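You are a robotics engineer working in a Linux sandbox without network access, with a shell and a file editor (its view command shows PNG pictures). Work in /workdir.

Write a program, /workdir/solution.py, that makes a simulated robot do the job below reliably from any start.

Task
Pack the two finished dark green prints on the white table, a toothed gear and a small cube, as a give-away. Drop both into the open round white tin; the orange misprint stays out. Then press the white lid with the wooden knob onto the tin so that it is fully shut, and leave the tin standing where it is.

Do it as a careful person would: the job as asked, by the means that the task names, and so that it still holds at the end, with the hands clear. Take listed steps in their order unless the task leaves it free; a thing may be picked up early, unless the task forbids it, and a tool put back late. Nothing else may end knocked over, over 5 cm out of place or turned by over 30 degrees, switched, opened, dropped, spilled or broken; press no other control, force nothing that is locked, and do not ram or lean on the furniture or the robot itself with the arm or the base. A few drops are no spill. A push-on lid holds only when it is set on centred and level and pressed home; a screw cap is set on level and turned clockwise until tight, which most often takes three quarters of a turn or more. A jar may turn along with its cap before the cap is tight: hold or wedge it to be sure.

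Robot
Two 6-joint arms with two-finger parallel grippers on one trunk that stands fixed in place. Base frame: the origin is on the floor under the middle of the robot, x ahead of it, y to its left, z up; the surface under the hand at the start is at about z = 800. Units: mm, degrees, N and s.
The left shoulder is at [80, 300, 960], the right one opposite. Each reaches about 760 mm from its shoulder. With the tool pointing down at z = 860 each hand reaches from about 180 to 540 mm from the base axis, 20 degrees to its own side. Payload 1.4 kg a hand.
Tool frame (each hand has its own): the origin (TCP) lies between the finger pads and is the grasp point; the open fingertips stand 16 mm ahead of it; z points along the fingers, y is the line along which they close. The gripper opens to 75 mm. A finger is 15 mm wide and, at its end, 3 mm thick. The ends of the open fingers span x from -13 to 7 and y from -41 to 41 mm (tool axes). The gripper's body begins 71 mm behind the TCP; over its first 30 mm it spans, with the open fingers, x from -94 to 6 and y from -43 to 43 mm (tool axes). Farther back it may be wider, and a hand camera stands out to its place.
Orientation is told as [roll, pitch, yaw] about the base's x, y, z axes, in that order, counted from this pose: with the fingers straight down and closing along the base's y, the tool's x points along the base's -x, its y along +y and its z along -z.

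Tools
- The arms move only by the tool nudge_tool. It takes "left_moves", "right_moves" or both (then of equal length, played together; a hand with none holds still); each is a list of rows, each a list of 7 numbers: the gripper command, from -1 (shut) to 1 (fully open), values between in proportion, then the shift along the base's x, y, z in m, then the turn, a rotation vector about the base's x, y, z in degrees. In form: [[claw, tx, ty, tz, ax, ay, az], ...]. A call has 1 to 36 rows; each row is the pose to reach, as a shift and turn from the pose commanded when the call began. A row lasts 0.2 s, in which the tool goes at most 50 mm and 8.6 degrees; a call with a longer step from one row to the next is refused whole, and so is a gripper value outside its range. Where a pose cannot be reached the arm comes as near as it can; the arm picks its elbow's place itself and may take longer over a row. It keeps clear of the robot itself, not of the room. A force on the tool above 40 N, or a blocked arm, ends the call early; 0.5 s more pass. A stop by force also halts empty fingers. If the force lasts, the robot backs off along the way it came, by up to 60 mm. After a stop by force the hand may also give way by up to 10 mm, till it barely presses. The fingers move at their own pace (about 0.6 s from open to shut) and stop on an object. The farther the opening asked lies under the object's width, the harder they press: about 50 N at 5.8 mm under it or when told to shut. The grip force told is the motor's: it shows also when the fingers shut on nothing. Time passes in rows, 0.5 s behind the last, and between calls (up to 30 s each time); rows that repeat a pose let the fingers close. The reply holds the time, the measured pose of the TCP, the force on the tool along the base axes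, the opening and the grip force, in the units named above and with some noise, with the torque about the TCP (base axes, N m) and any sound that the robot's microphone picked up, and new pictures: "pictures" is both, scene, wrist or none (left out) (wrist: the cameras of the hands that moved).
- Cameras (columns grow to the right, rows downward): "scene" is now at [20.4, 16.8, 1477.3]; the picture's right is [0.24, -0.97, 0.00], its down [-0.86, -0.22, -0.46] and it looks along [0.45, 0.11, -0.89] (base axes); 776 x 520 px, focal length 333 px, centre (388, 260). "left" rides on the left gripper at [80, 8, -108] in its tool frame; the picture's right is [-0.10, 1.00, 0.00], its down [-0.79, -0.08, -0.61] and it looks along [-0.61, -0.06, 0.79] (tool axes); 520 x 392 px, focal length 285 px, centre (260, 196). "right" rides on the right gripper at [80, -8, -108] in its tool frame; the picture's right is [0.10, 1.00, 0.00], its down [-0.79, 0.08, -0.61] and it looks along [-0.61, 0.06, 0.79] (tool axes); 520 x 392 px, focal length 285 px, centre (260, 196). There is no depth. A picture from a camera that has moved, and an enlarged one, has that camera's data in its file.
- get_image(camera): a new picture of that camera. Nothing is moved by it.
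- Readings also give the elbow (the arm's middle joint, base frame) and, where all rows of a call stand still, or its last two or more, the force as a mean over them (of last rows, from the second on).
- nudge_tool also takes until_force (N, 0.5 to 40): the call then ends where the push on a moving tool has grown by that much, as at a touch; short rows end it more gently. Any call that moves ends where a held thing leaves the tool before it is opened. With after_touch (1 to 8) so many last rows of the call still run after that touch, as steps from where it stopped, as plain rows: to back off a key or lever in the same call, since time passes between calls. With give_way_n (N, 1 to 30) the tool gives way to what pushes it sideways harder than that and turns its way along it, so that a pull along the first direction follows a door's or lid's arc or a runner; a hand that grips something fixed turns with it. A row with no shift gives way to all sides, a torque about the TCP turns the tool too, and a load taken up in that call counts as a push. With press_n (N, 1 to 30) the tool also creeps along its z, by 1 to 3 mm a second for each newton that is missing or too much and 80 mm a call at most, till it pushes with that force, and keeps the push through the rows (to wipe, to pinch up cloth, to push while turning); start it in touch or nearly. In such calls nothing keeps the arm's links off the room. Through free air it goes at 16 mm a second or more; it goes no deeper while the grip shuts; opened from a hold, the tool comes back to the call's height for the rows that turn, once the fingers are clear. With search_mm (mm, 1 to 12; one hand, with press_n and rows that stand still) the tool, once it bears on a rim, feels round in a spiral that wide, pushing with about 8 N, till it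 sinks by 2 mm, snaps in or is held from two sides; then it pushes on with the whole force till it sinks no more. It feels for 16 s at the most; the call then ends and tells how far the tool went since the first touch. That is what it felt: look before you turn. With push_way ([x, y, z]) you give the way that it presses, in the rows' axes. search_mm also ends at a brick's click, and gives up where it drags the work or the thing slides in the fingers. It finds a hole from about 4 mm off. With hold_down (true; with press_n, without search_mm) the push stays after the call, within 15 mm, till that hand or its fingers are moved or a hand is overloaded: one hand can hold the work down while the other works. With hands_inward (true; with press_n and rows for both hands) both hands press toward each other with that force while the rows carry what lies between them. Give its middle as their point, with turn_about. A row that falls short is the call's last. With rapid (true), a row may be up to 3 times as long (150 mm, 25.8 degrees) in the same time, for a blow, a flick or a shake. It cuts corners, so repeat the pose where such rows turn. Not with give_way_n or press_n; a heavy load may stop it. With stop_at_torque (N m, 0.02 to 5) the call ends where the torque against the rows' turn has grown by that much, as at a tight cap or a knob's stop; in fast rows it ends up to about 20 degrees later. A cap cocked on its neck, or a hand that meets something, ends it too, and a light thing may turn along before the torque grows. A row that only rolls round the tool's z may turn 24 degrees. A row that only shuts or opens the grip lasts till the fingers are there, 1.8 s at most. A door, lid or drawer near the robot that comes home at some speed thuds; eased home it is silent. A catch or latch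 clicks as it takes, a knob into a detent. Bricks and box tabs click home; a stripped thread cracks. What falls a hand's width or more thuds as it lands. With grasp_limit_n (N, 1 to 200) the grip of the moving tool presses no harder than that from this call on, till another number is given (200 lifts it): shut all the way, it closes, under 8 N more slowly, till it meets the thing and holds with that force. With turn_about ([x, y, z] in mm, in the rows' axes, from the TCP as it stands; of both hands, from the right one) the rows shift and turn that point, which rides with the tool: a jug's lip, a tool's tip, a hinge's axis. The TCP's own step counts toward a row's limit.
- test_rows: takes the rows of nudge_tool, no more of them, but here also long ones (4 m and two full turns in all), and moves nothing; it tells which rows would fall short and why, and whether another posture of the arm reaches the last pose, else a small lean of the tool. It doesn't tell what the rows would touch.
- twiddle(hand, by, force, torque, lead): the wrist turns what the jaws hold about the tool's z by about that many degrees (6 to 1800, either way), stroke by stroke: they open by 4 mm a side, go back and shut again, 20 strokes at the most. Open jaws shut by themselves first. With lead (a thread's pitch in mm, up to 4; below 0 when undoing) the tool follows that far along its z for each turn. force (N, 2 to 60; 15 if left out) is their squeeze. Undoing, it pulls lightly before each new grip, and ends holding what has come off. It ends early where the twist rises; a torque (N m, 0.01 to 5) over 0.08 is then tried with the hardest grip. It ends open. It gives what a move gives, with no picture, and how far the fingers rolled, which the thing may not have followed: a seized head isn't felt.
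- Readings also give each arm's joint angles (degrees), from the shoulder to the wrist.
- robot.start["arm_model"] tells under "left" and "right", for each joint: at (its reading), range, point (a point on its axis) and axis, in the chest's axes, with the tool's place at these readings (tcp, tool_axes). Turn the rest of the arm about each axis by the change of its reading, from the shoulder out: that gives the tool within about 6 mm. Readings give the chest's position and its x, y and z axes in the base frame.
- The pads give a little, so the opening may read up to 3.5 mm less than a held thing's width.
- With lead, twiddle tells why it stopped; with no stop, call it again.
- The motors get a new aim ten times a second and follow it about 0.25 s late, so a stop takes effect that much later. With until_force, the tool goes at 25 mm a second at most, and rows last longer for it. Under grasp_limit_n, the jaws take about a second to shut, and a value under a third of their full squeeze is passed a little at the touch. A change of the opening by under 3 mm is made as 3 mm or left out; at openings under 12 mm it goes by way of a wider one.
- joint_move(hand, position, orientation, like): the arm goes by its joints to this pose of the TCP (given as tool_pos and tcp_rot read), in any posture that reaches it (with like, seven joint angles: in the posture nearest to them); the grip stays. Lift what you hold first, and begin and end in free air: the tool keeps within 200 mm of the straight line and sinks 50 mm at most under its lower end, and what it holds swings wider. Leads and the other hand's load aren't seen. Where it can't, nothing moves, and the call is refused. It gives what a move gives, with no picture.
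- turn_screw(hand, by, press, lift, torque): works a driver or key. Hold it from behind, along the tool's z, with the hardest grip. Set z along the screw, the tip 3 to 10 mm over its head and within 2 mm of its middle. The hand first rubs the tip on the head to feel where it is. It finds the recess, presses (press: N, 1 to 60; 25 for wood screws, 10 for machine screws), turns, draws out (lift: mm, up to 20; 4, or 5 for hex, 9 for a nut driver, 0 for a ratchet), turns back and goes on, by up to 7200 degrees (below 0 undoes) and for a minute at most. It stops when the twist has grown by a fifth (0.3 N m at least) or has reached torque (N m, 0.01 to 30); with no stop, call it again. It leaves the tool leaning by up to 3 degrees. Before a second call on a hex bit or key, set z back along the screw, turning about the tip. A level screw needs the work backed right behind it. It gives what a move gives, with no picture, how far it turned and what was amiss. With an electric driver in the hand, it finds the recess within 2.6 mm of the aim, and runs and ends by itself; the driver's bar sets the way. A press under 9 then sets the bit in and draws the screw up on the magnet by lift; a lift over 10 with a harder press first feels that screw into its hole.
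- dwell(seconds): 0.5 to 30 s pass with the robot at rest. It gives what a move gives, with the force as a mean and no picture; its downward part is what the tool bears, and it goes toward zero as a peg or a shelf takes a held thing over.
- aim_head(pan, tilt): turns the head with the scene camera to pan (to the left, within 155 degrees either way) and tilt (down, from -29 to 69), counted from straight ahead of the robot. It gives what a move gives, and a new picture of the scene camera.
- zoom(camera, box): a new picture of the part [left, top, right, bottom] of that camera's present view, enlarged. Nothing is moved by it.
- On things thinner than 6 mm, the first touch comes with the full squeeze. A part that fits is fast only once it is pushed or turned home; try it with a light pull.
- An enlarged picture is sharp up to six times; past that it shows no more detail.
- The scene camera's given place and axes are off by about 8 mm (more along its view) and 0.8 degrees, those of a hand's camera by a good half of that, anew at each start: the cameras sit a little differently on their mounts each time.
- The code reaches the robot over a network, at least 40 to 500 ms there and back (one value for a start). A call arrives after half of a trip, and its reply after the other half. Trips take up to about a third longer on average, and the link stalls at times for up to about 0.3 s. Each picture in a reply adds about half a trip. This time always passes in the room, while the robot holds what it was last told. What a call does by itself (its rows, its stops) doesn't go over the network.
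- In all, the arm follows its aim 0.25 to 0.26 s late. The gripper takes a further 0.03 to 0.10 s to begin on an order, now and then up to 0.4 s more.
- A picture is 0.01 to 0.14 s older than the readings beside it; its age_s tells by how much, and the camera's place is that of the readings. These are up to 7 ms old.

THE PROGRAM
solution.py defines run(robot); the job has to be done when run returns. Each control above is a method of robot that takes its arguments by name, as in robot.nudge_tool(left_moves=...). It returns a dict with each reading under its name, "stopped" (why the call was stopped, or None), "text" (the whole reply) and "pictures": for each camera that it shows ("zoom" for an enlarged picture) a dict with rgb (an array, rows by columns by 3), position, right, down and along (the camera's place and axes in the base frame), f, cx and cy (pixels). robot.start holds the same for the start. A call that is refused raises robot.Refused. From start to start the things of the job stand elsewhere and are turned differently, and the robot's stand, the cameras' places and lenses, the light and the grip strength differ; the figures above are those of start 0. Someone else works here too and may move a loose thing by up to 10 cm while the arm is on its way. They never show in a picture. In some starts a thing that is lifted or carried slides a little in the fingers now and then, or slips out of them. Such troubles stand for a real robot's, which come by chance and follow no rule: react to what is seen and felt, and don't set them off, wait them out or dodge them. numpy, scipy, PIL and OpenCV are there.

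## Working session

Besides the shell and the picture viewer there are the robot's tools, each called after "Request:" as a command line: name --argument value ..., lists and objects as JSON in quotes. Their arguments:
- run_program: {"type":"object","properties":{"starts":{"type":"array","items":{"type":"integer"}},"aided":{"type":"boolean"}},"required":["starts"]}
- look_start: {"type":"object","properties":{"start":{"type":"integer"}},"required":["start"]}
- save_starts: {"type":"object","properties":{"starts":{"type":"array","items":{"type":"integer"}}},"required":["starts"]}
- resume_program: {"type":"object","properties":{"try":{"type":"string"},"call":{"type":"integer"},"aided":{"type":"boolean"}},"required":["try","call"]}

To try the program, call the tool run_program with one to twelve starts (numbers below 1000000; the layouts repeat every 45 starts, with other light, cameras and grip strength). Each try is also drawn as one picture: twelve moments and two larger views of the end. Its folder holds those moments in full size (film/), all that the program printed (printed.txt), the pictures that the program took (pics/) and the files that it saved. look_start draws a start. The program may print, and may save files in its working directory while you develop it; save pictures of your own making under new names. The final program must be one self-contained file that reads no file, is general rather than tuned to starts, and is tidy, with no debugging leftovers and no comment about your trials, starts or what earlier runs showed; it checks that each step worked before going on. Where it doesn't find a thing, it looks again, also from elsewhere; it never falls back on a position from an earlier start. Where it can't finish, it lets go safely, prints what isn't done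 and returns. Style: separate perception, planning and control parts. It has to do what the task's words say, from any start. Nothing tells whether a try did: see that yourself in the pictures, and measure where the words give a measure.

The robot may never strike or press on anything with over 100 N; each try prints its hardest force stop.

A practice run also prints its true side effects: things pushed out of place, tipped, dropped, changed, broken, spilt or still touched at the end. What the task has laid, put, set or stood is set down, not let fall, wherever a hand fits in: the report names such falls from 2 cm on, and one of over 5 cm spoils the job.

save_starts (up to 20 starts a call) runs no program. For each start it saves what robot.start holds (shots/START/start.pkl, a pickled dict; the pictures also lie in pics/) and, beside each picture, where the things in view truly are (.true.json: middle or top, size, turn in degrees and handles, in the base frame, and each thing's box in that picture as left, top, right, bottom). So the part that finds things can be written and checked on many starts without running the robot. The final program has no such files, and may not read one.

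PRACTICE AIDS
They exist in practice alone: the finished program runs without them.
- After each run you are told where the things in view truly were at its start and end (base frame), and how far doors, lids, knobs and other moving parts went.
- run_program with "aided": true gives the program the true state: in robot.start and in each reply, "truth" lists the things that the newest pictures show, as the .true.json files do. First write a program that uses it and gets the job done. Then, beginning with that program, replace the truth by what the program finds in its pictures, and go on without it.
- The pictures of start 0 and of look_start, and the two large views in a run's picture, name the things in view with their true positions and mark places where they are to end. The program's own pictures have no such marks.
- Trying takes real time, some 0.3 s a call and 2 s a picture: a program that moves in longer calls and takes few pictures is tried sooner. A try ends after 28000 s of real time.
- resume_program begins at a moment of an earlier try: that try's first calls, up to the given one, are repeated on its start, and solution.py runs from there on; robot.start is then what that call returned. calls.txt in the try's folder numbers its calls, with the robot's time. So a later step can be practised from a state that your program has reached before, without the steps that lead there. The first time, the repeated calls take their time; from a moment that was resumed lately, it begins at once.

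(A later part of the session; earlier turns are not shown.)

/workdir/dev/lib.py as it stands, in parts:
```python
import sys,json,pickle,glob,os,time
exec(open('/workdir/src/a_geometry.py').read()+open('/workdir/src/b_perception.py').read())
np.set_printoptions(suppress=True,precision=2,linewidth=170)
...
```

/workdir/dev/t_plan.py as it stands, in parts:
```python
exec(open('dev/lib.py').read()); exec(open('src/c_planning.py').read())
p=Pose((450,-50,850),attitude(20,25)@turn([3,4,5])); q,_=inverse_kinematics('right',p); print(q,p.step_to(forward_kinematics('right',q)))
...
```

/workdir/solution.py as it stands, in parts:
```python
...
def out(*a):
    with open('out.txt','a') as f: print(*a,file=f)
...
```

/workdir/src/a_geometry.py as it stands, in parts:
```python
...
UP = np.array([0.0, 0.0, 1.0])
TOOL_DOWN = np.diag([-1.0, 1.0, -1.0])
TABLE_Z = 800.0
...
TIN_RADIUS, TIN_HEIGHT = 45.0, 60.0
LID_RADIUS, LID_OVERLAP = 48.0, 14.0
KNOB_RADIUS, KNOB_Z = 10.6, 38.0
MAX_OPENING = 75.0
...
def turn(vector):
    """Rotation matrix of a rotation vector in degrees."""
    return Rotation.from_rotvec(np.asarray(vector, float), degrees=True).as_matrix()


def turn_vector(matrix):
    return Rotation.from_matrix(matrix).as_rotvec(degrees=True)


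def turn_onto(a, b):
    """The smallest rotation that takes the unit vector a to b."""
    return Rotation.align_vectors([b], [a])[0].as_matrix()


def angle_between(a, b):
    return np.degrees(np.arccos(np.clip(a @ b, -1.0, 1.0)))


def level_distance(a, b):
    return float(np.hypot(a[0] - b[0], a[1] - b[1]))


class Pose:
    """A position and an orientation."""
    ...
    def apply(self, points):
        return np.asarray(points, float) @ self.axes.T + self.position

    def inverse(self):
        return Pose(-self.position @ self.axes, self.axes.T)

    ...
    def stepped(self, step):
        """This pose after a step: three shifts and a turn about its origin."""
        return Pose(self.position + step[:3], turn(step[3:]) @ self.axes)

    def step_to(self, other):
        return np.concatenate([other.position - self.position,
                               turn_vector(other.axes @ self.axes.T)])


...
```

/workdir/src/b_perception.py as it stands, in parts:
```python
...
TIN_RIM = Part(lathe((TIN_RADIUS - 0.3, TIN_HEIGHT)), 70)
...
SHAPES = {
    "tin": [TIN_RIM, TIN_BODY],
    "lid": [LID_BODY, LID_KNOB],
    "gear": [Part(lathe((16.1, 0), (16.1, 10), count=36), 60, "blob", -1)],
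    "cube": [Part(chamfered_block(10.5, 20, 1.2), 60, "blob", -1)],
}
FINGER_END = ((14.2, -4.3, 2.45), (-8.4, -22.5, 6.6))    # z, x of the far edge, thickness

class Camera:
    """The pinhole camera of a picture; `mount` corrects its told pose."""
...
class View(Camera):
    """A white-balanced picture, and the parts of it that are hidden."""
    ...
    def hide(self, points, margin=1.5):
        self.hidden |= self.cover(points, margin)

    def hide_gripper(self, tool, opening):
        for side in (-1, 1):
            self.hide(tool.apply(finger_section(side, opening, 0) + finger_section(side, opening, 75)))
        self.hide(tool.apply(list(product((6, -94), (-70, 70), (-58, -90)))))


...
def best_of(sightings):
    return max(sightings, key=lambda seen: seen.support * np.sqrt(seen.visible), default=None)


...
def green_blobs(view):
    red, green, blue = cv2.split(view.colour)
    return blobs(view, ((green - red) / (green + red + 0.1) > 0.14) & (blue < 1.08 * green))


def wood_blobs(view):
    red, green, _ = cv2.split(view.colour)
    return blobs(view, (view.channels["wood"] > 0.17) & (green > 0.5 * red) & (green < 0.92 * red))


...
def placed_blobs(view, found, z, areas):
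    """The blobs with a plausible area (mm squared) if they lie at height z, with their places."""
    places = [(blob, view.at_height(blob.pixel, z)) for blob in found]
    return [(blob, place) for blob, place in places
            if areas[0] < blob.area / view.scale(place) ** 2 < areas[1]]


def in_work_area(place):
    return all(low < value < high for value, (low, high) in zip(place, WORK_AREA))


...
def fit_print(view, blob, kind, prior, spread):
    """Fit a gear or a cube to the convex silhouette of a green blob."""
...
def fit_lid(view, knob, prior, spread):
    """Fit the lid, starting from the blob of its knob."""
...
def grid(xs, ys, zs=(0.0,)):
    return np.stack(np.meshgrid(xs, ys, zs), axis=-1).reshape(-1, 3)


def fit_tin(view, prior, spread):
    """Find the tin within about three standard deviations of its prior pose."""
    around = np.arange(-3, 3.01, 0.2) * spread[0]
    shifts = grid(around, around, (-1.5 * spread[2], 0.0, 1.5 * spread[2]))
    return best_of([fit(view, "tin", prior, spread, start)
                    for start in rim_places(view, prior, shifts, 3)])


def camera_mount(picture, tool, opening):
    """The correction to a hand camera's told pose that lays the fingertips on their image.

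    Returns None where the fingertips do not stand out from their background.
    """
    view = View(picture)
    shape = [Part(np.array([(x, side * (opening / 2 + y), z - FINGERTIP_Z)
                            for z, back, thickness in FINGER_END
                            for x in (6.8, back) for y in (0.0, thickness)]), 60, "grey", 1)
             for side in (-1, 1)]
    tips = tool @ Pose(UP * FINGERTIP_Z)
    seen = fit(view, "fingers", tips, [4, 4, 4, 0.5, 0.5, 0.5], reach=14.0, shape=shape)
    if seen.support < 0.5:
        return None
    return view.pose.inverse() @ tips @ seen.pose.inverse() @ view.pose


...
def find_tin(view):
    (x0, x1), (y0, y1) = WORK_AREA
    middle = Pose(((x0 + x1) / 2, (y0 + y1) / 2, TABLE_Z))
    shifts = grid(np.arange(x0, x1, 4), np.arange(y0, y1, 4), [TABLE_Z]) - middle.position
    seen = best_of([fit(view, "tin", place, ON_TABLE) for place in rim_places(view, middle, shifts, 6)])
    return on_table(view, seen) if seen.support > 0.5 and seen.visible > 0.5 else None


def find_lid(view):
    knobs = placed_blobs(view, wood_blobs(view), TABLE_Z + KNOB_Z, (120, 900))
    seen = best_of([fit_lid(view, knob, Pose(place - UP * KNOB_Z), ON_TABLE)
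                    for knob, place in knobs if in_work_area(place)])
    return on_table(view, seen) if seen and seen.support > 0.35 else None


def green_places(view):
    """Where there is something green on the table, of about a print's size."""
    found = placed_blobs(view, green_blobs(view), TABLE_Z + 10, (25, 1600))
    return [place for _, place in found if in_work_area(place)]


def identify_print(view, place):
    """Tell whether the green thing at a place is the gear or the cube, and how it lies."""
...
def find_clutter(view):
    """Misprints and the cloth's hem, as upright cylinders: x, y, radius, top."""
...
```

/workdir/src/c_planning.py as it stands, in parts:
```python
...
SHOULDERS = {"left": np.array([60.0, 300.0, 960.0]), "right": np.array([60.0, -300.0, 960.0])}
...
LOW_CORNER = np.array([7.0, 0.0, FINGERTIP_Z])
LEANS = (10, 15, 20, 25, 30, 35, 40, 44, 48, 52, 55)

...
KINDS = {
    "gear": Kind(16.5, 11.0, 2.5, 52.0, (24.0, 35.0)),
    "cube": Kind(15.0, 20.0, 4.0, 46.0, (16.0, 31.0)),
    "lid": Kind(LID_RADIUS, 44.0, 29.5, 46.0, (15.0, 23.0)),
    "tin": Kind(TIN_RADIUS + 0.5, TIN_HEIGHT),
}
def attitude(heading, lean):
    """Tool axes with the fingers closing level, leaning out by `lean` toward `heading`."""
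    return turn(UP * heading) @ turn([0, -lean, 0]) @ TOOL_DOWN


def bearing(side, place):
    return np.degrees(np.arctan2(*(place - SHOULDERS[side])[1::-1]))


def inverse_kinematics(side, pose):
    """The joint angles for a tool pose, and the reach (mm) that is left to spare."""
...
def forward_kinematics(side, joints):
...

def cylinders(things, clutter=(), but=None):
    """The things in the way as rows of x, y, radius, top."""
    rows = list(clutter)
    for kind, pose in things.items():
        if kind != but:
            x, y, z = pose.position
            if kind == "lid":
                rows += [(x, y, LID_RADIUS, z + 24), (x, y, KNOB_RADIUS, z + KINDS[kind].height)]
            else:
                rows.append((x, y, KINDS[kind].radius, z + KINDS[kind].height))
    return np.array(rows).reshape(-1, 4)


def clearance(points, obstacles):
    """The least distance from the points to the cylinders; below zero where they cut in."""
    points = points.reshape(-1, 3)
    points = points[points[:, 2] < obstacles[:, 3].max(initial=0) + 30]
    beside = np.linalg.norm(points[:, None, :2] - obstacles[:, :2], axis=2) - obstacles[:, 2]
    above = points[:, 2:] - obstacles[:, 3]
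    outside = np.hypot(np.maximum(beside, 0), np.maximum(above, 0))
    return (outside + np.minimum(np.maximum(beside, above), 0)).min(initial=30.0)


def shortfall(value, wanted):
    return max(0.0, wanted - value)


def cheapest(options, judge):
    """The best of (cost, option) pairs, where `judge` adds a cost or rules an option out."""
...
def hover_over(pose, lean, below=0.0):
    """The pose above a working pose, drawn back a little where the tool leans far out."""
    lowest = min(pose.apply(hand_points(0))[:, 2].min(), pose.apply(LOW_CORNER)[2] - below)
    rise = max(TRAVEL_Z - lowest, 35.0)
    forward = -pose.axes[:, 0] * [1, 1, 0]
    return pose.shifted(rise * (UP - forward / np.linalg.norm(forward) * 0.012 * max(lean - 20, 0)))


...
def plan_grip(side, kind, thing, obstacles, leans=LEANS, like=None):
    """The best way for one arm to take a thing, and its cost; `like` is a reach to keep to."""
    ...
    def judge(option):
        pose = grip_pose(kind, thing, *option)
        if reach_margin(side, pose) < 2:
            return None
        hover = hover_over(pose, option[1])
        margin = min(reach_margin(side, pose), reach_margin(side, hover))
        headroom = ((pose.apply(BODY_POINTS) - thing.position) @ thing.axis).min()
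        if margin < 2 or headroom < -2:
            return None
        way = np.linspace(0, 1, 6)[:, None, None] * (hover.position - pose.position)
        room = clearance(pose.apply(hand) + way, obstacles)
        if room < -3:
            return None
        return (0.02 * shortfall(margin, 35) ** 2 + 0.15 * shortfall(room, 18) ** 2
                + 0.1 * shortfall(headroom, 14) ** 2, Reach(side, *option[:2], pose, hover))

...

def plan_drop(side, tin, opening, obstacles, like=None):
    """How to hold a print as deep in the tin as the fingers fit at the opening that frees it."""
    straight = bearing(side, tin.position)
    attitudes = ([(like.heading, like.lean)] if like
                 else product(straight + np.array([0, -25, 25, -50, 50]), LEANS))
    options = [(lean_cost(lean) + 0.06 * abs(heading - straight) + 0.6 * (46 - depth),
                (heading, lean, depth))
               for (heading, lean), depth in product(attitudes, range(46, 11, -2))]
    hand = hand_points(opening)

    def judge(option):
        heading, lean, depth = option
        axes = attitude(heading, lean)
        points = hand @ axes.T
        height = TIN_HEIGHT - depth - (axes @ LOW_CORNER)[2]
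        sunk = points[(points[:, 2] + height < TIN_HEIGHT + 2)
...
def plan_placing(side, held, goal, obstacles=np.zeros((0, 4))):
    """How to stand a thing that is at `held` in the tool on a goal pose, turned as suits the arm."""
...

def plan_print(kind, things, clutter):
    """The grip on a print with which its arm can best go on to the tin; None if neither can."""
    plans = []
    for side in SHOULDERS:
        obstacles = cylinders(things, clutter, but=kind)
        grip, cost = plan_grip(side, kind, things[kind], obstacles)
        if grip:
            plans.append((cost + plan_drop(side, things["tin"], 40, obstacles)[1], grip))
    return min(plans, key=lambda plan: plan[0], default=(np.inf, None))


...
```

```bash
cd /workdir; python3 - <<'E'
p=open('src/b_perception.py').read()
# sight()
p=p.replace('''def camera_mount(picture, tool, opening):''','''def sight(view, kind, prior, spread):
    """Find a thing within about three standard deviations of a pose; None if it is not there."""
    if kind == "tin":
        seen = fit_tin(view, prior, spread)
    elif kind == "lid":
        seen = best_of([fit_lid(view, knob, prior, spread)
                        for knob in blobs_near(view, wood_blobs(view), prior.apply(UP * KNOB_Z),
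                                               3 * spread[0] + 10)])
    else:
        seen = best_of([fit_print(view, blob, kind, prior, spread)
                        for blob in blobs_near(view, green_blobs(view), prior.apply(UP * 8),
                                               3 * spread[0] + 10)])
    return seen if seen and seen.support > LEAST_SUPPORT[kind] else None


def camera_mount(picture, tool, opening):''')
p=p.replace('''def in_work_area(place):''','''def blobs_near(view, found, point, distance):
    return [blob for blob, place in placed_blobs(view, found, point[2], (100, 1600))
            if level_distance(place, point) < distance]


def in_work_area(place):''')
p=p.replace('''FINGER_END = (''','''LEAST_SUPPORT = {"tin": 0.4, "lid": 0.35, "gear": 0.25, "cube": 0.25}
FINGER_END = (''')
open('src/b_perception.py','w').write(p)

c=open('src/c_planning.py').read()
old=c[c.index('def cylinders('):c.index('def clearance(')]
new='''class Layout:
    """Where things stand: their poses by kind, and the clutter as rows of x, y, radius, top."""

    def __init__(self, things, clutter):
        self.things = things
        self.clutter = np.reshape(clutter, (-1, 4))

    def shifted(self, shift):
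        return Layout({kind: pose.shifted(shift) for kind, pose in self.things.items()},
                      self.clutter + np.insert(shift, 2, 0.0))

    def obstacles(self, but=None):
        """Everything as upright cylinders, in rows like the clutter's."""
        rows = [self.clutter]
        for kind, pose in self.things.items():
            x, y, z = pose.position
            if kind == "lid" != but:
                rows += [(x, y, LID_RADIUS, z + 24), (x, y, KNOB_RADIUS, z + KINDS[kind].height)]
            elif kind != but:
                rows.append((x, y, KINDS[kind].radius, z + KINDS[kind].height))
        return np.vstack(rows)


'''
c=c.replace(old,new)
c=c.replace('''        hover = hover_over(pose, option[1])
''','''        hover = hover_over(pose, option[1], below=KINDS[kind].tip_height)
''')
old=c[c.index('def plan_print('):]
new='''def plan_print(kind, layout):
    """The grip on a print with which its arm can best go on to the tin."""
    obstacles = layout.obstacles(but=kind)
    plans = []
    for side in SHOULDERS:
        grip, cost = plan_grip(side, kind, layout.things[kind], obstacles)
        if grip:
            onward = plan_drop(side, layout.things["tin"], 40, 46, obstacles)[1]
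            plans.append((cost + min(onward, RELAY_COST), grip))
    return min(plans, key=lambda plan: plan[0], default=(np.inf, None))[1]


def plan_lid(layout):
    """The grip on the lid with which its arm can best go on to the tin."""
    lid, tin = layout.things["lid"], layout.things["tin"]
    rim = tin.shifted(tin.axis * TIN_HEIGHT)
    plans = []
    for side, lean in product(SHOULDERS, LEANS):
        grip, cost = plan_grip(side, "lid", lid, layout.obstacles(but="lid"), (lean,))
        if grip:
            onward = plan_placing(side, grip.pose.inverse() @ lid, rim)[1]
            plans.append((cost + min(onward, RELAY_COST), grip))
    return min(plans, key=lambda plan: plan[0], default=(np.inf, None))[1]


def plan_taking(kind, layout):
    """The grip to begin with. A thing may be nearer than the head camera has it."""
    inward = -layout.things[kind].position * [1, 1, 0]
    for nearer in (0, 15, 30):
        guess = layout.shifted(inward / np.linalg.norm(inward) * nearer)
        grip = plan_lid(guess) if kind == "lid" else plan_print(kind, guess)
        if grip:
            return grip
    return None


def plan_setting_down(side, kind, held, layout):
    """How to stand a held thing on a free spot, if possible one that both arms reach."""
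    obstacles = layout.obstacles()
    spots = grid(np.arange(320, 521, 25), np.arange(-300, 301, 25), [TABLE_Z])
    room = (np.linalg.norm(spots[:, None, :2] - obstacles[:, :2], axis=2)
            - obstacles[:, 2]).min(axis=1, initial=200) - KINDS[kind].radius

    def judge(spot):
        reach, cost = plan_placing(side, held, Pose(spot), obstacles)
        return reach and (cost, reach)

    return cheapest([(0.1 * level_distance(spot, (420, 0)) + shortfall(free, 70), spot)
                     for spot, free in zip(spots, room) if free > 30], judge)[0]


def post(side, facing=None):
    """Where a hand waits, clear of the head camera's view; it may face a point from there."""
    outward = np.sign(SHOULDERS[side][1])
    place = np.array([320.0, 420.0 * outward, 950.0])
    if facing is None:
        return Pose(place, attitude(20 * outward, 15))
    way = facing - place
    lean = np.degrees(np.arctan2(np.hypot(*way[:2]) + 120, 50 - way[2])) - 35
    return Pose(place, attitude(np.degrees(np.arctan2(way[1], way[0])), lean))


def path(side, start, goal, speed):
    """Poses a row apart that ease from start to goal, swinging round the shoulder."""
    pivot = Pose(SHOULDERS[side])

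    def swung(pose, angle):
        return pivot @ Pose(axes=turn(UP * angle)) @ pivot.inverse() @ pose

    swing = bearing(side, goal.position) - bearing(side, start.position)
    step = start.step_to(swung(goal, -swing))
    whole = start.step_to(goal)
    length = max(np.linalg.norm(whole[:3]), 5.5 * np.linalg.norm(whole[3:]))
    count = int(min(2 + np.pi / 2 * length / (speed * ROW_TIME), 34))
    shares = (1 - np.cos(np.linspace(0, np.pi, count + 1)[1:])) / 2
    return [swung(start.stepped(step * share), swing * share) for share in shares]
'''
c=c.replace(old,new)
c=c.replace('''def plan_drop(side, tin, opening, obstacles, like=None):
    """How to hold a print as deep in the tin as the fingers fit at the opening that frees it."""''','''def plan_drop(side, tin, opening, deepest, obstacles, like=None):
    """How to hold a print as deep in the tin as the fingers fit at the opening that frees it."""''')
c=c.replace('''0.6 * (46 - depth),
                (heading, lean, depth))
               for (heading, lean), depth in product(attitudes, range(46, 11, -2))]''','''0.6 * (deepest - depth),
                (heading, lean, depth))
               for (heading, lean), depth in product(attitudes, np.arange(deepest, 11, -2))]''')
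c=c.replace('''LEANS = (10,''','''ROW_TIME = 0.2
RELAY_COST = 300.0                            # of setting a thing down for another grip
LEANS = (10,''')
open('src/c_planning.py','w').write(c)
E
cat > src/d_control.py <<'E'


# =============================================================================
# Control
# =============================================================================

JOINT_PLAY = np.array([0.2, 0.6, 0.38, 0.25, 0.23, 0.27])     # degrees that friction holds back
JOINT_STIFFNESS = np.array([1400.0, 1400.0, 1400.0, 175.0, 175.0, 175.0])     # N mm a degree
FAST, SLOW = 170.0, 60.0                                      # mm a second

# Standard deviations of a thing's pose: as the head camera has it, and once a hand has seen it.
ROUGH = np.array([16, 16, 8, 3, 3, 30])
CLOSE = np.array([4, 4, 4, 1.5, 1.5, 10])

PRINTS = ("gear", "cube")
TABLE_MIDDLE = np.array([490.0, 20.0, TABLE_Z])


class Trouble(Exception):
    """A step did not work out. The job goes on from a new look at the table."""


class Link:
    """The robot with its latest readings."""

    def __init__(self, robot):
        self.robot = robot
        self.readings = dict(robot.start)
        self.snapped = False

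    def call(self, control, **arguments):
        try:
            reply = getattr(self.robot, control)(**arguments)
        except self.robot.Refused as refusal:
            raise Trouble(f"{control} was refused: {refusal}") from refusal
        self.readings.update(reply)
        self.snapped |= any(line.startswith("heard") and "snap" in line
                            for line in reply["text"].splitlines())
        return reply

    def zoom(self, camera, box):
        return self.call("zoom", camera=camera, box=box)["pictures"]["zoom"]


class Head:
    """The head with the scene camera."""

    def __init__(self, link):
        self.link = link
        self.camera = self.aim = None

    def face(self, point, aside=0):
        aim = (round(np.degrees(np.arctan2(point[1], point[0]))) + aside, 55)
        if aim != self.aim:
            reply = self.link.call("aim_head", pan=aim[0], tilt=aim[1])
            self.camera, self.aim = Camera(reply["pictures"]["scene"]), aim

    def look(self, point, radius):
        return View(self.link.zoom("scene", self.camera.box(point, radius)))


class Arm:
    """An arm with its gripper and camera.

    The joints are soft and stick, so each trails its command by a lag. Moves
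    take up that lag where a joint reverses, and pushes are made by adding to it.
    """

    def __init__(self, link, side):
        self.link, self.side = link, side
        self.lag = np.zeros(6)
        self.opening = MAX_OPENING
        self.holds = None               # the kind of thing in the fingers
        self.held = None                # and its pose in the tool frame
        self.camera = Camera(link.readings["pictures"][side])
        self.camera.pose = self.pose.inverse() @ self.camera.pose
        self.mount = None

    @property
    def pose(self):
        angles = self.link.readings[f"{self.side}_tcp_rot"]
        return Pose(self.link.readings[f"{self.side}_tool_pos"],
                    Rotation.from_euler("xyz", angles, degrees=True).as_matrix() @ TOOL_DOWN)

    @property
    def joints(self):
        return inverse_kinematics(self.side, self.pose)[0]

    @property
    def width(self):
        return self.link.readings[f"{self.side}_gripper_width"]

    def play(self, commands):
        """Run through joint commands, a row each. Raises Trouble at a stop or a lost load."""
        start = forward_kinematics(self.side, self.joints + self.lag)
        steps = [start.step_to(forward_kinematics(self.side, joints)) for joints in commands]
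        rows = [[2 * self.opening / MAX_OPENING - 1, *(step[:3] / 1000).tolist(), *step[3:].tolist()]
                for step in steps + steps[-1:]]
        stopped = self.link.call("nudge_tool", **{f"{self.side}_moves": rows})["stopped"]
        self.lag = np.zeros(6) if stopped else commands[-1] - self.joints
        if self.holds and self.width < KINDS[self.holds].widths[0]:
            lost, self.holds = self.holds, None
            raise Trouble(f"the {lost} is not in the fingers")
        if stopped:
            raise Trouble(f"the {self.side} arm was stopped: {stopped}")

    def move(self, goal, speed=FAST):
        first = joints = self.joints
        lag, commands = self.lag, []
        for pose in path(self.side, self.pose, goal, speed):
            ahead = inverse_kinematics(self.side, pose)[0]
            lag = np.clip(lag + 4 * (ahead - joints),
                          np.minimum(lag, -JOINT_PLAY), np.maximum(lag, JOINT_PLAY))
            commands.append(ahead + lag)
            joints = ahead
        self.play(commands)
        travelled = np.minimum(np.abs(self.joints - first) / 10, 0.6)
        self.lag += travelled * (np.clip(lag, -JOINT_PLAY, JOINT_PLAY) - self.lag)

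    def settle(self, goal, tolerance, speed=SLOW):
        """Move, and make up for what is missing; returns the distance that is left."""
        for _ in range(4):
            self.move(goal, speed)
            miss = self.pose.step_to(goal)
            if np.linalg.norm(miss[:3]) < tolerance and np.linalg.norm(miss[3:]) < tolerance:
                break
        return np.linalg.norm(miss[:3])

    def bear(self, pose, force):
        """Keep to a pose and push straight down there with about this force."""
        joints = inverse_kinematics(self.side, pose)[0]
        heights = np.array([forward_kinematics(self.side, joints + change).position[2]
                            for change in np.vstack([np.zeros(6), 0.01 * np.eye(6)])])
        give = force * np.degrees(heights[0] - heights[1:]) / 0.01 / JOINT_STIFFNESS
        lag = give + np.clip(4 * give, -JOINT_PLAY, JOINT_PLAY)
        self.play(np.linspace(self.joints + self.lag, joints + lag, 4)[1:])

    def open_to(self, opening):
        self.opening, self.holds = min(opening, MAX_OPENING), None
        self.play([self.joints + self.lag] * 3)

    def shut_on(self, kind, thing):
        self.opening, self.holds, self.held = 0.0, kind, self.pose.inverse() @ thing
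        self.held.position[1] = 0.0
        self.play([self.joints + self.lag] * 4)
        if self.width > KINDS[kind].widths[1]:
            self.open_to(KINDS[kind].opening)
            raise Trouble(f"the fingers shut on something other than the {kind}")

    def rise(self):
        """Go straight up, as far as the arm's reach lets it, to where the way is free."""
        below = KINDS[self.holds].tip_height if self.holds else 0.0
        lean = angle_between(self.pose.axis, -UP)
        self.move(hover_over(self.pose, lean, below), SLOW)

    def park(self):
        if level_distance(self.pose.position, post(self.side).position) > 20:
            self.rise()
        if np.linalg.norm(self.pose.step_to(post(self.side))) > 15:
            self.move(post(self.side))

    def face(self, point):
        self.move(post(self.side, facing=point))

    def calibrate(self):
        """Find how the camera truly sits, from the image of the open fingers."""
        if self.mount is None and self.opening == MAX_OPENING:
            box = self.camera.box(UP * 5, 50)
            self.mount = camera_mount(self.link.zoom(self.side, box), self.pose, self.width)

    def look(self, point, radius):
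        box = self.camera.box(self.pose.inverse().apply(point), radius)
        view = View(self.link.zoom(self.side, box), self.mount or Pose())
        view.hide_gripper(self.pose, self.width)
        if self.holds in PRINTS:
            view.hide((self.pose @ self.held).apply(SHAPES[self.holds][0].points), margin=5.0)
        return view


class Job:
    """Packs the prints and shuts the tin, looking at the table anew after every step."""

    def __init__(self, robot):
        self.link = Link(robot)
        self.head = Head(self.link)
        self.arms = {side: Arm(self.link, side) for side in SHOULDERS}
        self.layout = None
        self.packed = set()
        self.shut = False

    def holder(self):
        return next((arm for arm in self.arms.values() if arm.holds), None)

    def other(self, arm):
        return next(other for other in self.arms.values() if other is not arm)

    # --- Looking ------------------------------------------------------------------

    def survey(self):
        for arm in self.arms.values():
            arm.park()
        self.head.face(TABLE_MIDDLE)
        view = self.head.look(TABLE_MIDDLE, 350)
        things = {}
        for seen in (find_tin(view), find_lid(view)):
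            if seen:
                things[seen.kind] = seen.pose
        if "tin" in things:
            view.hide(things["tin"].apply(TIN_RIM.points))
        for place in green_places(view):
            seen = identify_print(self.head.look(place, 50), place)
            if seen:
                things[seen.kind] = seen.pose
        self.layout = Layout(things, find_clutter(view))

    def locate(self, arm, kind, spread):
        """Find a thing with a hand's camera, and move the whole layout along with it."""
        prior = self.layout.things[kind]
        middle = prior.apply(UP * KINDS[kind].height / 2)
        view = arm.look(middle, 1.3 * KINDS[kind].radius + 3 * spread[0] + 10)
        seen = sight(view, kind, prior, spread)
        if seen is None:
            raise Trouble(f"the {kind} is not where it was")
        self.layout = self.layout.shifted(seen.pose.position - prior.position)
        self.layout.things[kind] = seen.pose
        return seen.pose

    # --- Taking -------------------------------------------------------------------

    def take(self, kind):
        grip = plan_taking(kind, self.layout)
        if grip is None:
            raise Trouble(f"no grip on the {kind} is within reach")
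        arm = self.arms[grip.side]
        if arm.opening != MAX_OPENING:
            arm.open_to(MAX_OPENING)
        arm.move(grip.hover)
        arm.calibrate()
        arm.opening = KINDS[kind].opening
        for spread in (ROUGH, CLOSE, CLOSE, CLOSE):
            thing = self.locate(arm, kind, spread)
            leans = (grip.lean,) if kind == "lid" else LEANS
            last, grip = grip, plan_grip(arm.side, kind, thing, self.layout.obstacles(but=kind),
                                         leans, like=grip)[0]
            if grip is None:
                raise Trouble(f"no grip on the {kind} is within reach")
            if spread is CLOSE and np.linalg.norm(last.pose.step_to(grip.pose)) < 5:
                break
            if spread is ROUGH or (grip.heading, grip.lean) != (last.heading, last.lean):
                arm.move(grip.hover)
            way = grip.hover.position - grip.pose.position
            above = KINDS[kind].height - KINDS[kind].tip_height + 8
            arm.settle(grip.pose.shifted(way * above / way[2]), 3.0)
        arm.settle(grip.pose, 1.5)
        arm.shut_on(kind, thing)
        del self.layout.things[kind]
        arm.move(grip.hover, SLOW)
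        return arm

    # --- Dropping a print into the tin ----------------------------------------------

    def drop(self, arm):
        kind, freeing = arm.holds, arm.width + 9
        filled = sum(KINDS[inside].height for inside in self.packed)
        deepest = TIN_HEIGHT - filled - KINDS[kind].tip_height - 6
        reach = None
        for spread in (None, ROUGH, CLOSE):
            if spread is not None:
                arm.settle(reach.hover, 4.0, FAST)
                self.locate(arm, "tin", spread)
            tin = self.layout.things["tin"]
            reach = plan_drop(arm.side, tin, freeing, deepest, self.layout.obstacles(but="tin"))[0]
            if reach is None:
                raise Trouble("the tin is out of reach")
        goal = levelled(arm.pose, reach.pose, tin.axis)
        hover = goal.shifted(reach.hover.position - reach.pose.position)
        arm.settle(hover, 2.0)
        if arm.settle(goal, 3.0) > 8:
            raise Trouble("the hand does not get down into the tin")
        arm.open_to(freeing)
        self.packed.add(kind)
        arm.move(hover, SLOW)

    # --- Shutting the tin -------------------------------------------------------------

    def cover(self, arm):
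        watcher = self.other(arm)
        tin = self.layout.things["tin"]
        rim = tin.shifted(UP * TIN_HEIGHT)
        reach = plan_placing(arm.side, arm.held, Pose(rim.position))[0]
        if reach is None:
            raise Trouble("the tin is out of reach")
        watcher.face(rim.position)
        watched = sight(watcher.look(rim.position, 130), "tin", Pose(tin.position), np.array([25, 25, 15, 3, 3, 1]))
        if watched is None:
            raise Trouble("the tin is not where it was")
        arm.settle(reach.hover, 3.0, FAST)
        self.align(arm, watcher, watched.pose)

    def align(self, arm, watcher, watched):
        raise Trouble("not written")

    def work(self):
        self.survey()
        for kind in PRINTS:
            self.drop(self.take(kind))
            self.survey()
        self.cover(self.take("lid"))


def levelled(tool, goal, upright):
    """Where the tool must go for a goal seen by its camera, to which `upright` looks upright."""
    way = turn_onto(upright, UP) @ (goal.position - tool.position)
    return Pose(tool.position + way, goal.axes)


def run(robot):
    Job(robot).work()
E
cat > dev/hook.py <<'E'


# ---- dev hook ----
import pickle as _pk, traceback as _tb, sys as _sys
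np.set_printoptions(suppress=True, precision=1, linewidth=200)
_LOG=[]; _NAMES={'gear':'printed gear','cube':'test block','tin':'gift tin','lid':'lid'}; _TR={}; _ST={}
def _out(*a):
    with open('out.txt','a') as f: print(*a,file=f)
def _pack(r):
    r=dict(r); r['pictures']={k:{**p,'rgb':cv2.imencode('.png',p['rgb'])[1]} for k,p in r.get('pictures',{}).items()}; return r
def _true(kind):
    t=_TR.get(_NAMES[kind])
    return None if t is None else np.array([*t['centre'][:2],t['foot_top_z'][0]])
_call=Link.call
def _logged(self,control,**a):
    _ST['link']=self
    r=_call(self,control,**a)
    for t in r.get('truth',[]): _TR[t['name']]=t
    fr=_sys._getframe(1); names=[]
    while fr and len(names)<6: names.append(fr.f_code.co_name); fr=fr.f_back
    _LOG.append(dict(type='call',control=control,args=a,reply=_pack({**{k:v for k,v in self.readings.items() if k!='pictures'},'pictures':r.get('pictures',{})}),stack=names,truth=dict(_TR)))
    _ST['n']=_ST.get('n',0)+1
    heard=[l for l in r['text'].splitlines() if l.startswith('heard')]
    if heard or r.get('stopped'): _out('  !! call',_ST['n'],heard,r.get('stopped'))
    return r
Link.call=_logged
_move=Arm.move
def _m(self,goal,speed=FAST):
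    p0=self.pose; l0=self.lag.copy(); j0=self.joints
    try: _move(self,goal,speed)
    finally:
        _LOG.append(dict(type='move',side=self.side,j0=j0,l0=l0,goal=inverse_kinematics(self.side,goal)[0],j1=self.joints))
        _out('  #%d'%_ST['n'],_sys._getframe(1).f_code.co_name,self.side,'d %.0f'%np.linalg.norm(goal.position-p0.position),'at',self.pose.position,'miss',self.pose.step_to(goal),'F',self.link.readings[self.side+'_contact_force'],'w',self.width)
Arm.move=_m
_sight=sight
def sight(view,kind,prior,spread):
    s=_sight(view,kind,prior,spread); t=_true(kind)
    _LOG.append(dict(type='sight',kind=kind,prior=(prior.position,prior.axes),spread=spread,cam=(view.pose.position,view.pose.axes),hidden=cv2.imencode('.png',view.hidden)[1],seen=s and (s.pose.position,s.pose.axes,s.support,s.visible)))
    _out('#%d sight'%_ST['n'],kind,'NONE' if s is None else 'sup %.2f vis %.2f pos %s step %s tilt %s'%(s.support,s.visible,s.pose.position,prior.step_to(s.pose),turn_vector(turn_onto(UP,s.pose.axis))[:2]),'' if t is None or s is None else 'err %s'%(s.pose.position-t))
    return s
def _wrap(cls,name,after):
    f=getattr(cls,name)
    def g(self,*a,**k):
        r=f(self,*a,**k); after(self,r,*a); return r
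    setattr(cls,name,g)
_wrap(Job,'survey',lambda s,r,*a:_out('#%d survey'%_ST['n'],{k:(p.position[:2],None if _true(k) is None else p.position[:2]-_true(k)[:2]) for k,p in s.layout.things.items()},len(s.layout.clutter)))
_wrap(Arm,'calibrate',lambda s,r:_out('#%d mount'%_ST['n'],s.side,s.mount and Pose().step_to(s.mount)))
_wrap(Arm,'shut_on',lambda s,r,k,t:_out('#%d shut'%_ST['n'],k,s.width,'true',_true(k)))
_wrap(Arm,'bear',lambda s,r,p,f:_out('  #%d bear'%_ST['n'],f,'miss',s.pose.step_to(p),'F',s.link.readings[s.side+'_contact_force'],'lid',_true('lid'),_TR.get('lid',{}).get('tilt'),'tin',_true('tin')))
_pt=plan_taking
def plan_taking(kind,layout):
    g=_pt(kind,layout); _out('PLAN',kind,g and (g.side,round(g.heading),g.lean),'true',_true(kind)); return g
_print=print
def print(*a): _print(*a); _out('PRINT',*a)
_run=run
def run(robot):
    _LOG.append(dict(type='start',reply=_pack(robot.start)))
    for t in robot.start.get('truth',[]): _TR[t['name']]=t
    try: _run(robot)
    except Exception: _out(_tb.format_exc()); _print(_tb.format_exc()[-300:])
    finally: _pk.dump(_LOG,open('log.pkl','wb'))
E
cat > build.sh <<'E'
#!/bin/bash
# usage: build.sh [extra files]
cd /workdir; cat src/a_geometry.py <(echo) src/b_perception.py <(echo;echo) src/c_planning.py src/d_control.py "$@" > solution.py; python3 -c "import solution"
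E
chmod +x build.sh; tail -c 200 src/a_geometry.py | cat -A | tail -3; tail -c 100 src/b_perception.py | cat -A | tail -3
cat > dev/probe_align.py <<'E'


def _align(self, arm, watcher, watched):
    # truth-guided placing that gathers pictures from both hands
    for gap in (22, 10, 5):
        for k in range(2):
            rim = _true('tin') + UP*60; lid = _true('lid'); lid[2] = _TR['lid']['centre'][2]-22
            arm.settle(arm.pose.shifted(rim + UP*gap - lid), 1.0)
        arm.look((arm.pose@arm.held).position - UP*10, 80)
        watcher.look(watched.position + UP*65, 75)
        _out('gap', gap, _TR['lid'], _TR['gift tin'])
    arm.move(arm.pose.shifted(-UP*21), 25)
    _out('down', _TR['lid'], _TR['gift tin'])
    arm.look((arm.pose@arm.held).position, 80)
    watcher.look(watched.position + UP*45, 75)
    p = arm.pose
    for f in (0, 3, 6, 9, 12, 15, 18, 21):
        arm.bear(p, f)
    for f in (10, 0):
        arm.bear(arm.pose, f)
    arm.open_to(46)
    arm.rise()
    watcher.look(watched.position + UP*45, 75)
    arm.park()
    self.head.look(watched.position + UP*45, 90)
Job.align = _align
E
./build.sh dev/hook.py dev/probe_align.py
```

```text
            for x in (7.0, -5.0 - 0.8 * back) for y in (0.0, thickness)]$
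$
$
    return [thing for thing in clutter if in_work_area(thing)]$
$
$
```

Request:
run_program --starts '[0,2,6]' --aided true

```text
start 0: the program crashed; ended at 2 s after 1 calls; force stops 0; side effects: none; picture: runs/008_start0/film.png
truly, at the start (base frame, mm): printed gear middle [382.0, 347.0, 805.0], turned 19.0 degrees; gift tin middle [477.0, -11.0, 830.0], turned -15.0 degrees; test block middle [599.0, 91.0, 810.0], turned 126.0 degrees; misprinted test block middle [499.0, 320.0, 807.0], turned 90.0 degrees; lid middle [440.0, -160.0, 822.0], turned 90.0 degrees
truly, at the end (base frame, mm): printed gear middle [382.0, 347.0, 805.0], turned 19.0 degrees; gift tin middle [477.0, -11.0, 830.0], turned -15.0 degrees; test block middle [599.0, 91.0, 810.0], turned 126.0 degrees; misprinted test block middle [499.0, 320.0, 807.0], turned 90.0 degrees; lid middle [440.0, -160.0, 822.0], turned 90.0 degrees
Traceback (most recent call last):
  File "solution.py", line 1260, in run
    try: _run(robot)
         ~~~~^^^^^^^
  File "solution.py", line 1201, in run
    Job(robot).work()
    ~~~~~~~~~~~~~~~^^
  File "solution.py", line 1187, in work
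    self.survey()
    ~~~~~~~~~~~^^
  File "solution.py", line 1245, in g
    r=f(self,*a,**k); after(self,r,*a); return r
  File "solution.py", line 1084, in survey
    arm.park()
    ~~~~~~~~^^
  File "solution.py", line 1041, in park
    self.rise()
    ~~~~~~~~~^^
  File "solution.py", line 1037, in rise
    self.move(hover_over(self.pose, lean, below), SLOW)
    ~~~~~~~~~^^^^^^^^^^^^^^^^^^^^^^^^^^^^^^^^^^^^^^^^^^
  File "solution.py", line 1234, in _m
    _out('  #%d'%_ST['n'],_sys._getframe(1).f_code.co_name,self.side,'d %.0f'%np.linalg.norm(goal.position-p0.position),'at',self.pose.position,'miss',self.pose.step_to(goal),'F',self.link.readings[self.side+'_contact_force'],'w',self.width)
    ~~~~^^^^^^^^^^^^^^^^^^^^^^^^^^^^^^^^^^^^^^^^^^^^^^^^^^^^^^^^^^^^^^^^^^^^^^^^^^^^^^^^^^^^^^^^^^^^^^^^^^^^^^^^^^^^^^^^^^^^^^^^^^^^^^^^^^^^^^^^^^^^^^^^^^^^^^^^^^^^^^^^^^^^^^^^^^^^^^^^^^^^^^^^^^^^^^^^^^^^^^^^^^^^^^^^^^^^^^^^^^^^^^^^^^^^^^^^^
  File "solution.py", line 1209, in _out
    with open('out.txt','a') as f: print(*a,file=f)
                                   ~~~~~^^^^^^^^^^^
TypeError: print() got an unexpected keyword argument 'file'

During handling of the above exception, another exception occurred:

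Traceback (most recent call last):
  File "solution.py", line 1261, in run
    except Exception: _out(_tb.format_exc()); _print(_tb.format_exc()[-300:])
                      ~~~~^^^^^^^^^^^^^^^^^^
  File "solution.py", line 1209, in _out
    with open('out.txt','a') as f: print(*a,file=f)
                                   ~~~~~^^^^^^^^^^^
TypeError: print() got an unexpected keyword argument 'file'

start 2: the program crashed; ended at 2 s after 1 calls; force stops 0; side effects: none; picture: runs/008_start2/film.png
truly, at the start (base frame, mm): printed gear middle [359.0, 95.0, 805.0], turned -154.0 degrees; gift tin middle [475.0, 38.0, 830.0], turned 91.0 degrees; test block middle [501.0, 112.0, 810.0], turned -137.0 degrees; misprinted test block middle [422.0, 262.0, 807.0], turned 90.0 degrees; lid middle [490.0, -160.0, 822.0], turned 90.0 degrees
truly, at the end (base frame, mm): printed gear middle [359.0, 95.0, 805.0], turned -154.0 degrees; gift tin middle [475.0, 38.0, 830.0], turned 91.0 degrees; test block middle [501.0, 112.0, 810.0], turned -137.0 degrees; misprinted test block middle [422.0, 262.0, 807.0], turned 90.0 degrees; lid middle [490.0, -160.0, 822.0], turned 90.0 degrees
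Traceback (most recent call last):
  File "solution.py", line 1260, in run
    try: _run(robot)
         ~~~~^^^^^^^
  File "solution.py", line 1201, in run
    Job(robot).work()
    ~~~~~~~~~~~~~~~^^
  File "solution.py", line 1187, in work
    self.survey()
    ~~~~~~~~~~~^^
  File "solution.py", line 1245, in g
    r=f(self,*a,**k); after(self,r,*a); return r
  File "solution.py", line 1084, in survey
    arm.park()
    ~~~~~~~~^^
  File "solution.py", line 1041, in park
    self.rise()
    ~~~~~~~~~^^
  File "solution.py", line 1037, in rise
    self.move(hover_over(self.pose, lean, below), SLOW)
    ~~~~~~~~~^^^^^^^^^^^^^^^^^^^^^^^^^^^^^^^^^^^^^^^^^^
  File "solution.py", line 1234, in _m
    _out('  #%d'%_ST['n'],_sys._getframe(1).f_code.co_name,self.side,'d %.0f'%np.linalg.norm(goal.position-p0.position),'at',self.pose.position,'miss',self.pose.step_to(goal),'F',self.link.readings[self.side+'_contact_force'],'w',self.width)
    ~~~~^^^^^^^^^^^^^^^^^^^^^^^^^^^^^^^^^^^^^^^^^^^^^^^^^^^^^^^^^^^^^^^^^^^^^^^^^^^^^^^^^^^^^^^^^^^^^^^^^^^^^^^^^^^^^^^^^^^^^^^^^^^^^^^^^^^^^^^^^^^^^^^^^^^^^^^^^^^^^^^^^^^^^^^^^^^^^^^^^^^^^^^^^^^^^^^^^^^^^^^^^^^^^^^^^^^^^^^^^^^^^^^^^^^^^^^^^
  File "solution.py", line 1209, in _out
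    with open('out.txt','a') as f: print(*a,file=f)
                                   ~~~~~^^^^^^^^^^^
TypeError: print() got an unexpected keyword argument 'file'

During handling of the above exception, another exception occurred:

Traceback (most recent call last):
  File "solution.py", line 1261, in run
    except Exception: _out(_tb.format_exc()); _print(_tb.format_exc()[-300:])
                      ~~~~^^^^^^^^^^^^^^^^^^
  File "solution.py", line 1209, in _out
    with open('out.txt','a') as f: print(*a,file=f)
                                   ~~~~~^^^^^^^^^^^
TypeError: print() got an unexpected keyword argument 'file'

start 6: the program crashed; ended at 2 s after 1 calls; force stops 0; side effects: none; picture: runs/008_start6/film.png
truly, at the start (base frame, mm): printed gear middle [438.0, 110.0, 805.0], turned -152.0 degrees; gift tin middle [422.0, -84.0, 830.0], turned 10.0 degrees; test block middle [563.0, 11.0, 810.0], turned -23.0 degrees; misprinted test block middle [440.0, 262.0, 807.0], turned 90.0 degrees; lid middle [540.0, -160.0, 822.0], turned 90.0 degrees
truly, at the end (base frame, mm): printed gear middle [438.0, 110.0, 805.0], turned -152.0 degrees; gift tin middle [422.0, -84.0, 830.0], turned 10.0 degrees; test block middle [563.0, 11.0, 810.0], turned -23.0 degrees; misprinted test block middle [440.0, 262.0, 807.0], turned 90.0 degrees; lid middle [540.0, -160.0, 822.0], turned 90.0 degrees
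Traceback (most recent call last):
  File "solution.py", line 1260, in run
    try: _run(robot)
         ~~~~^^^^^^^
  File "solution.py", line 1201, in run
    Job(robot).work()
    ~~~~~~~~~~~~~~~^^
  File "solution.py", line 1187, in work
    self.survey()
    ~~~~~~~~~~~^^
  File "solution.py", line 1245, in g
    r=f(self,*a,**k); after(self,r,*a); return r
  File "solution.py", line 1084, in survey
    arm.park()
    ~~~~~~~~^^
  File "solution.py", line 1041, in park
    self.rise()
    ~~~~~~~~~^^
  File "solution.py", line 1037, in rise
    self.move(hover_over(self.pose, lean, below), SLOW)
    ~~~~~~~~~^^^^^^^^^^^^^^^^^^^^^^^^^^^^^^^^^^^^^^^^^^
  File "solution.py", line 1234, in _m
    _out('  #%d'%_ST['n'],_sys._getframe(1).f_code.co_name,self.side,'d %.0f'%np.linalg.norm(goal.position-p0.position),'at',self.pose.position,'miss',self.pose.step_to(goal),'F',self.link.readings[self.side+'_contact_force'],'w',self.width)
    ~~~~^^^^^^^^^^^^^^^^^^^^^^^^^^^^^^^^^^^^^^^^^^^^^^^^^^^^^^^^^^^^^^^^^^^^^^^^^^^^^^^^^^^^^^^^^^^^^^^^^^^^^^^^^^^^^^^^^^^^^^^^^^^^^^^^^^^^^^^^^^^^^^^^^^^^^^^^^^^^^^^^^^^^^^^^^^^^^^^^^^^^^^^^^^^^^^^^^^^^^^^^^^^^^^^^^^^^^^^^^^^^^^^^^^^^^^^^^
  File "solution.py", line 1209, in _out
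    with open('out.txt','a') as f: print(*a,file=f)
                                   ~~~~~^^^^^^^^^^^
TypeError: print() got an unexpected keyword argument 'file'

During handling of the above exception, another exception occurred:

Traceback (most recent call last):
  File "solution.py", line 1261, in run
    except Exception: _out(_tb.format_exc()); _print(_tb.format_exc()[-300:])
                      ~~~~^^^^^^^^^^^^^^^^^^
  File "solution.py", line 1209, in _out
    with open('out.txt','a') as f: print(*a,file=f)
                                   ~~~~~^^^^^^^^^^^
TypeError: print() got an unexpected keyword argument 'file'
```

```bash
cd /workdir; sed -i "s/with open('out.txt','a') as f: print(\*a,file=f)/with open('out.txt','a') as f: f.write(' '.join(map(str,a))+'\\\\n')/" dev/hook.py; grep -n "out.txt" dev/hook.py; ./build.sh dev/hook.py dev/probe_align.py; wc -l src/*
```

```text
8:    with open('out.txt','a') as f: f.write(' '.join(map(str,a))+'\n')
   99 src/a_geometry.py
  437 src/b_perception.py
  344 src/c_planning.py
  318 src/d_control.py
 1198 total
```

Request:
run_program --starts '[0]' --aided true

```text
start 0: the program ran to its end; ended at 169 s after 109 calls; force stops 0; side effects: none; picture: runs/009_start0/film.png
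truly, at the start (base frame, mm): printed gear middle [382.0, 347.0, 805.0], turned 19.0 degrees; gift tin middle [477.0, -11.0, 830.0], turned -15.0 degrees; test block middle [599.0, 91.0, 810.0], turned 126.0 degrees; misprinted test block middle [499.0, 320.0, 807.0], turned 90.0 degrees; lid middle [440.0, -160.0, 822.0], turned 90.0 degrees
truly, at the end (base frame, mm): printed gear middle [483.0, -21.0, 809.0], turned -32.0 degrees; gift tin middle [476.0, -13.0, 830.0], turned -17.0 degrees; misprinted test block middle [499.0, 320.0, 807.0], turned 90.0 degrees; lid middle [476.0, -13.0, 868.0], turned 105.0 degrees
```

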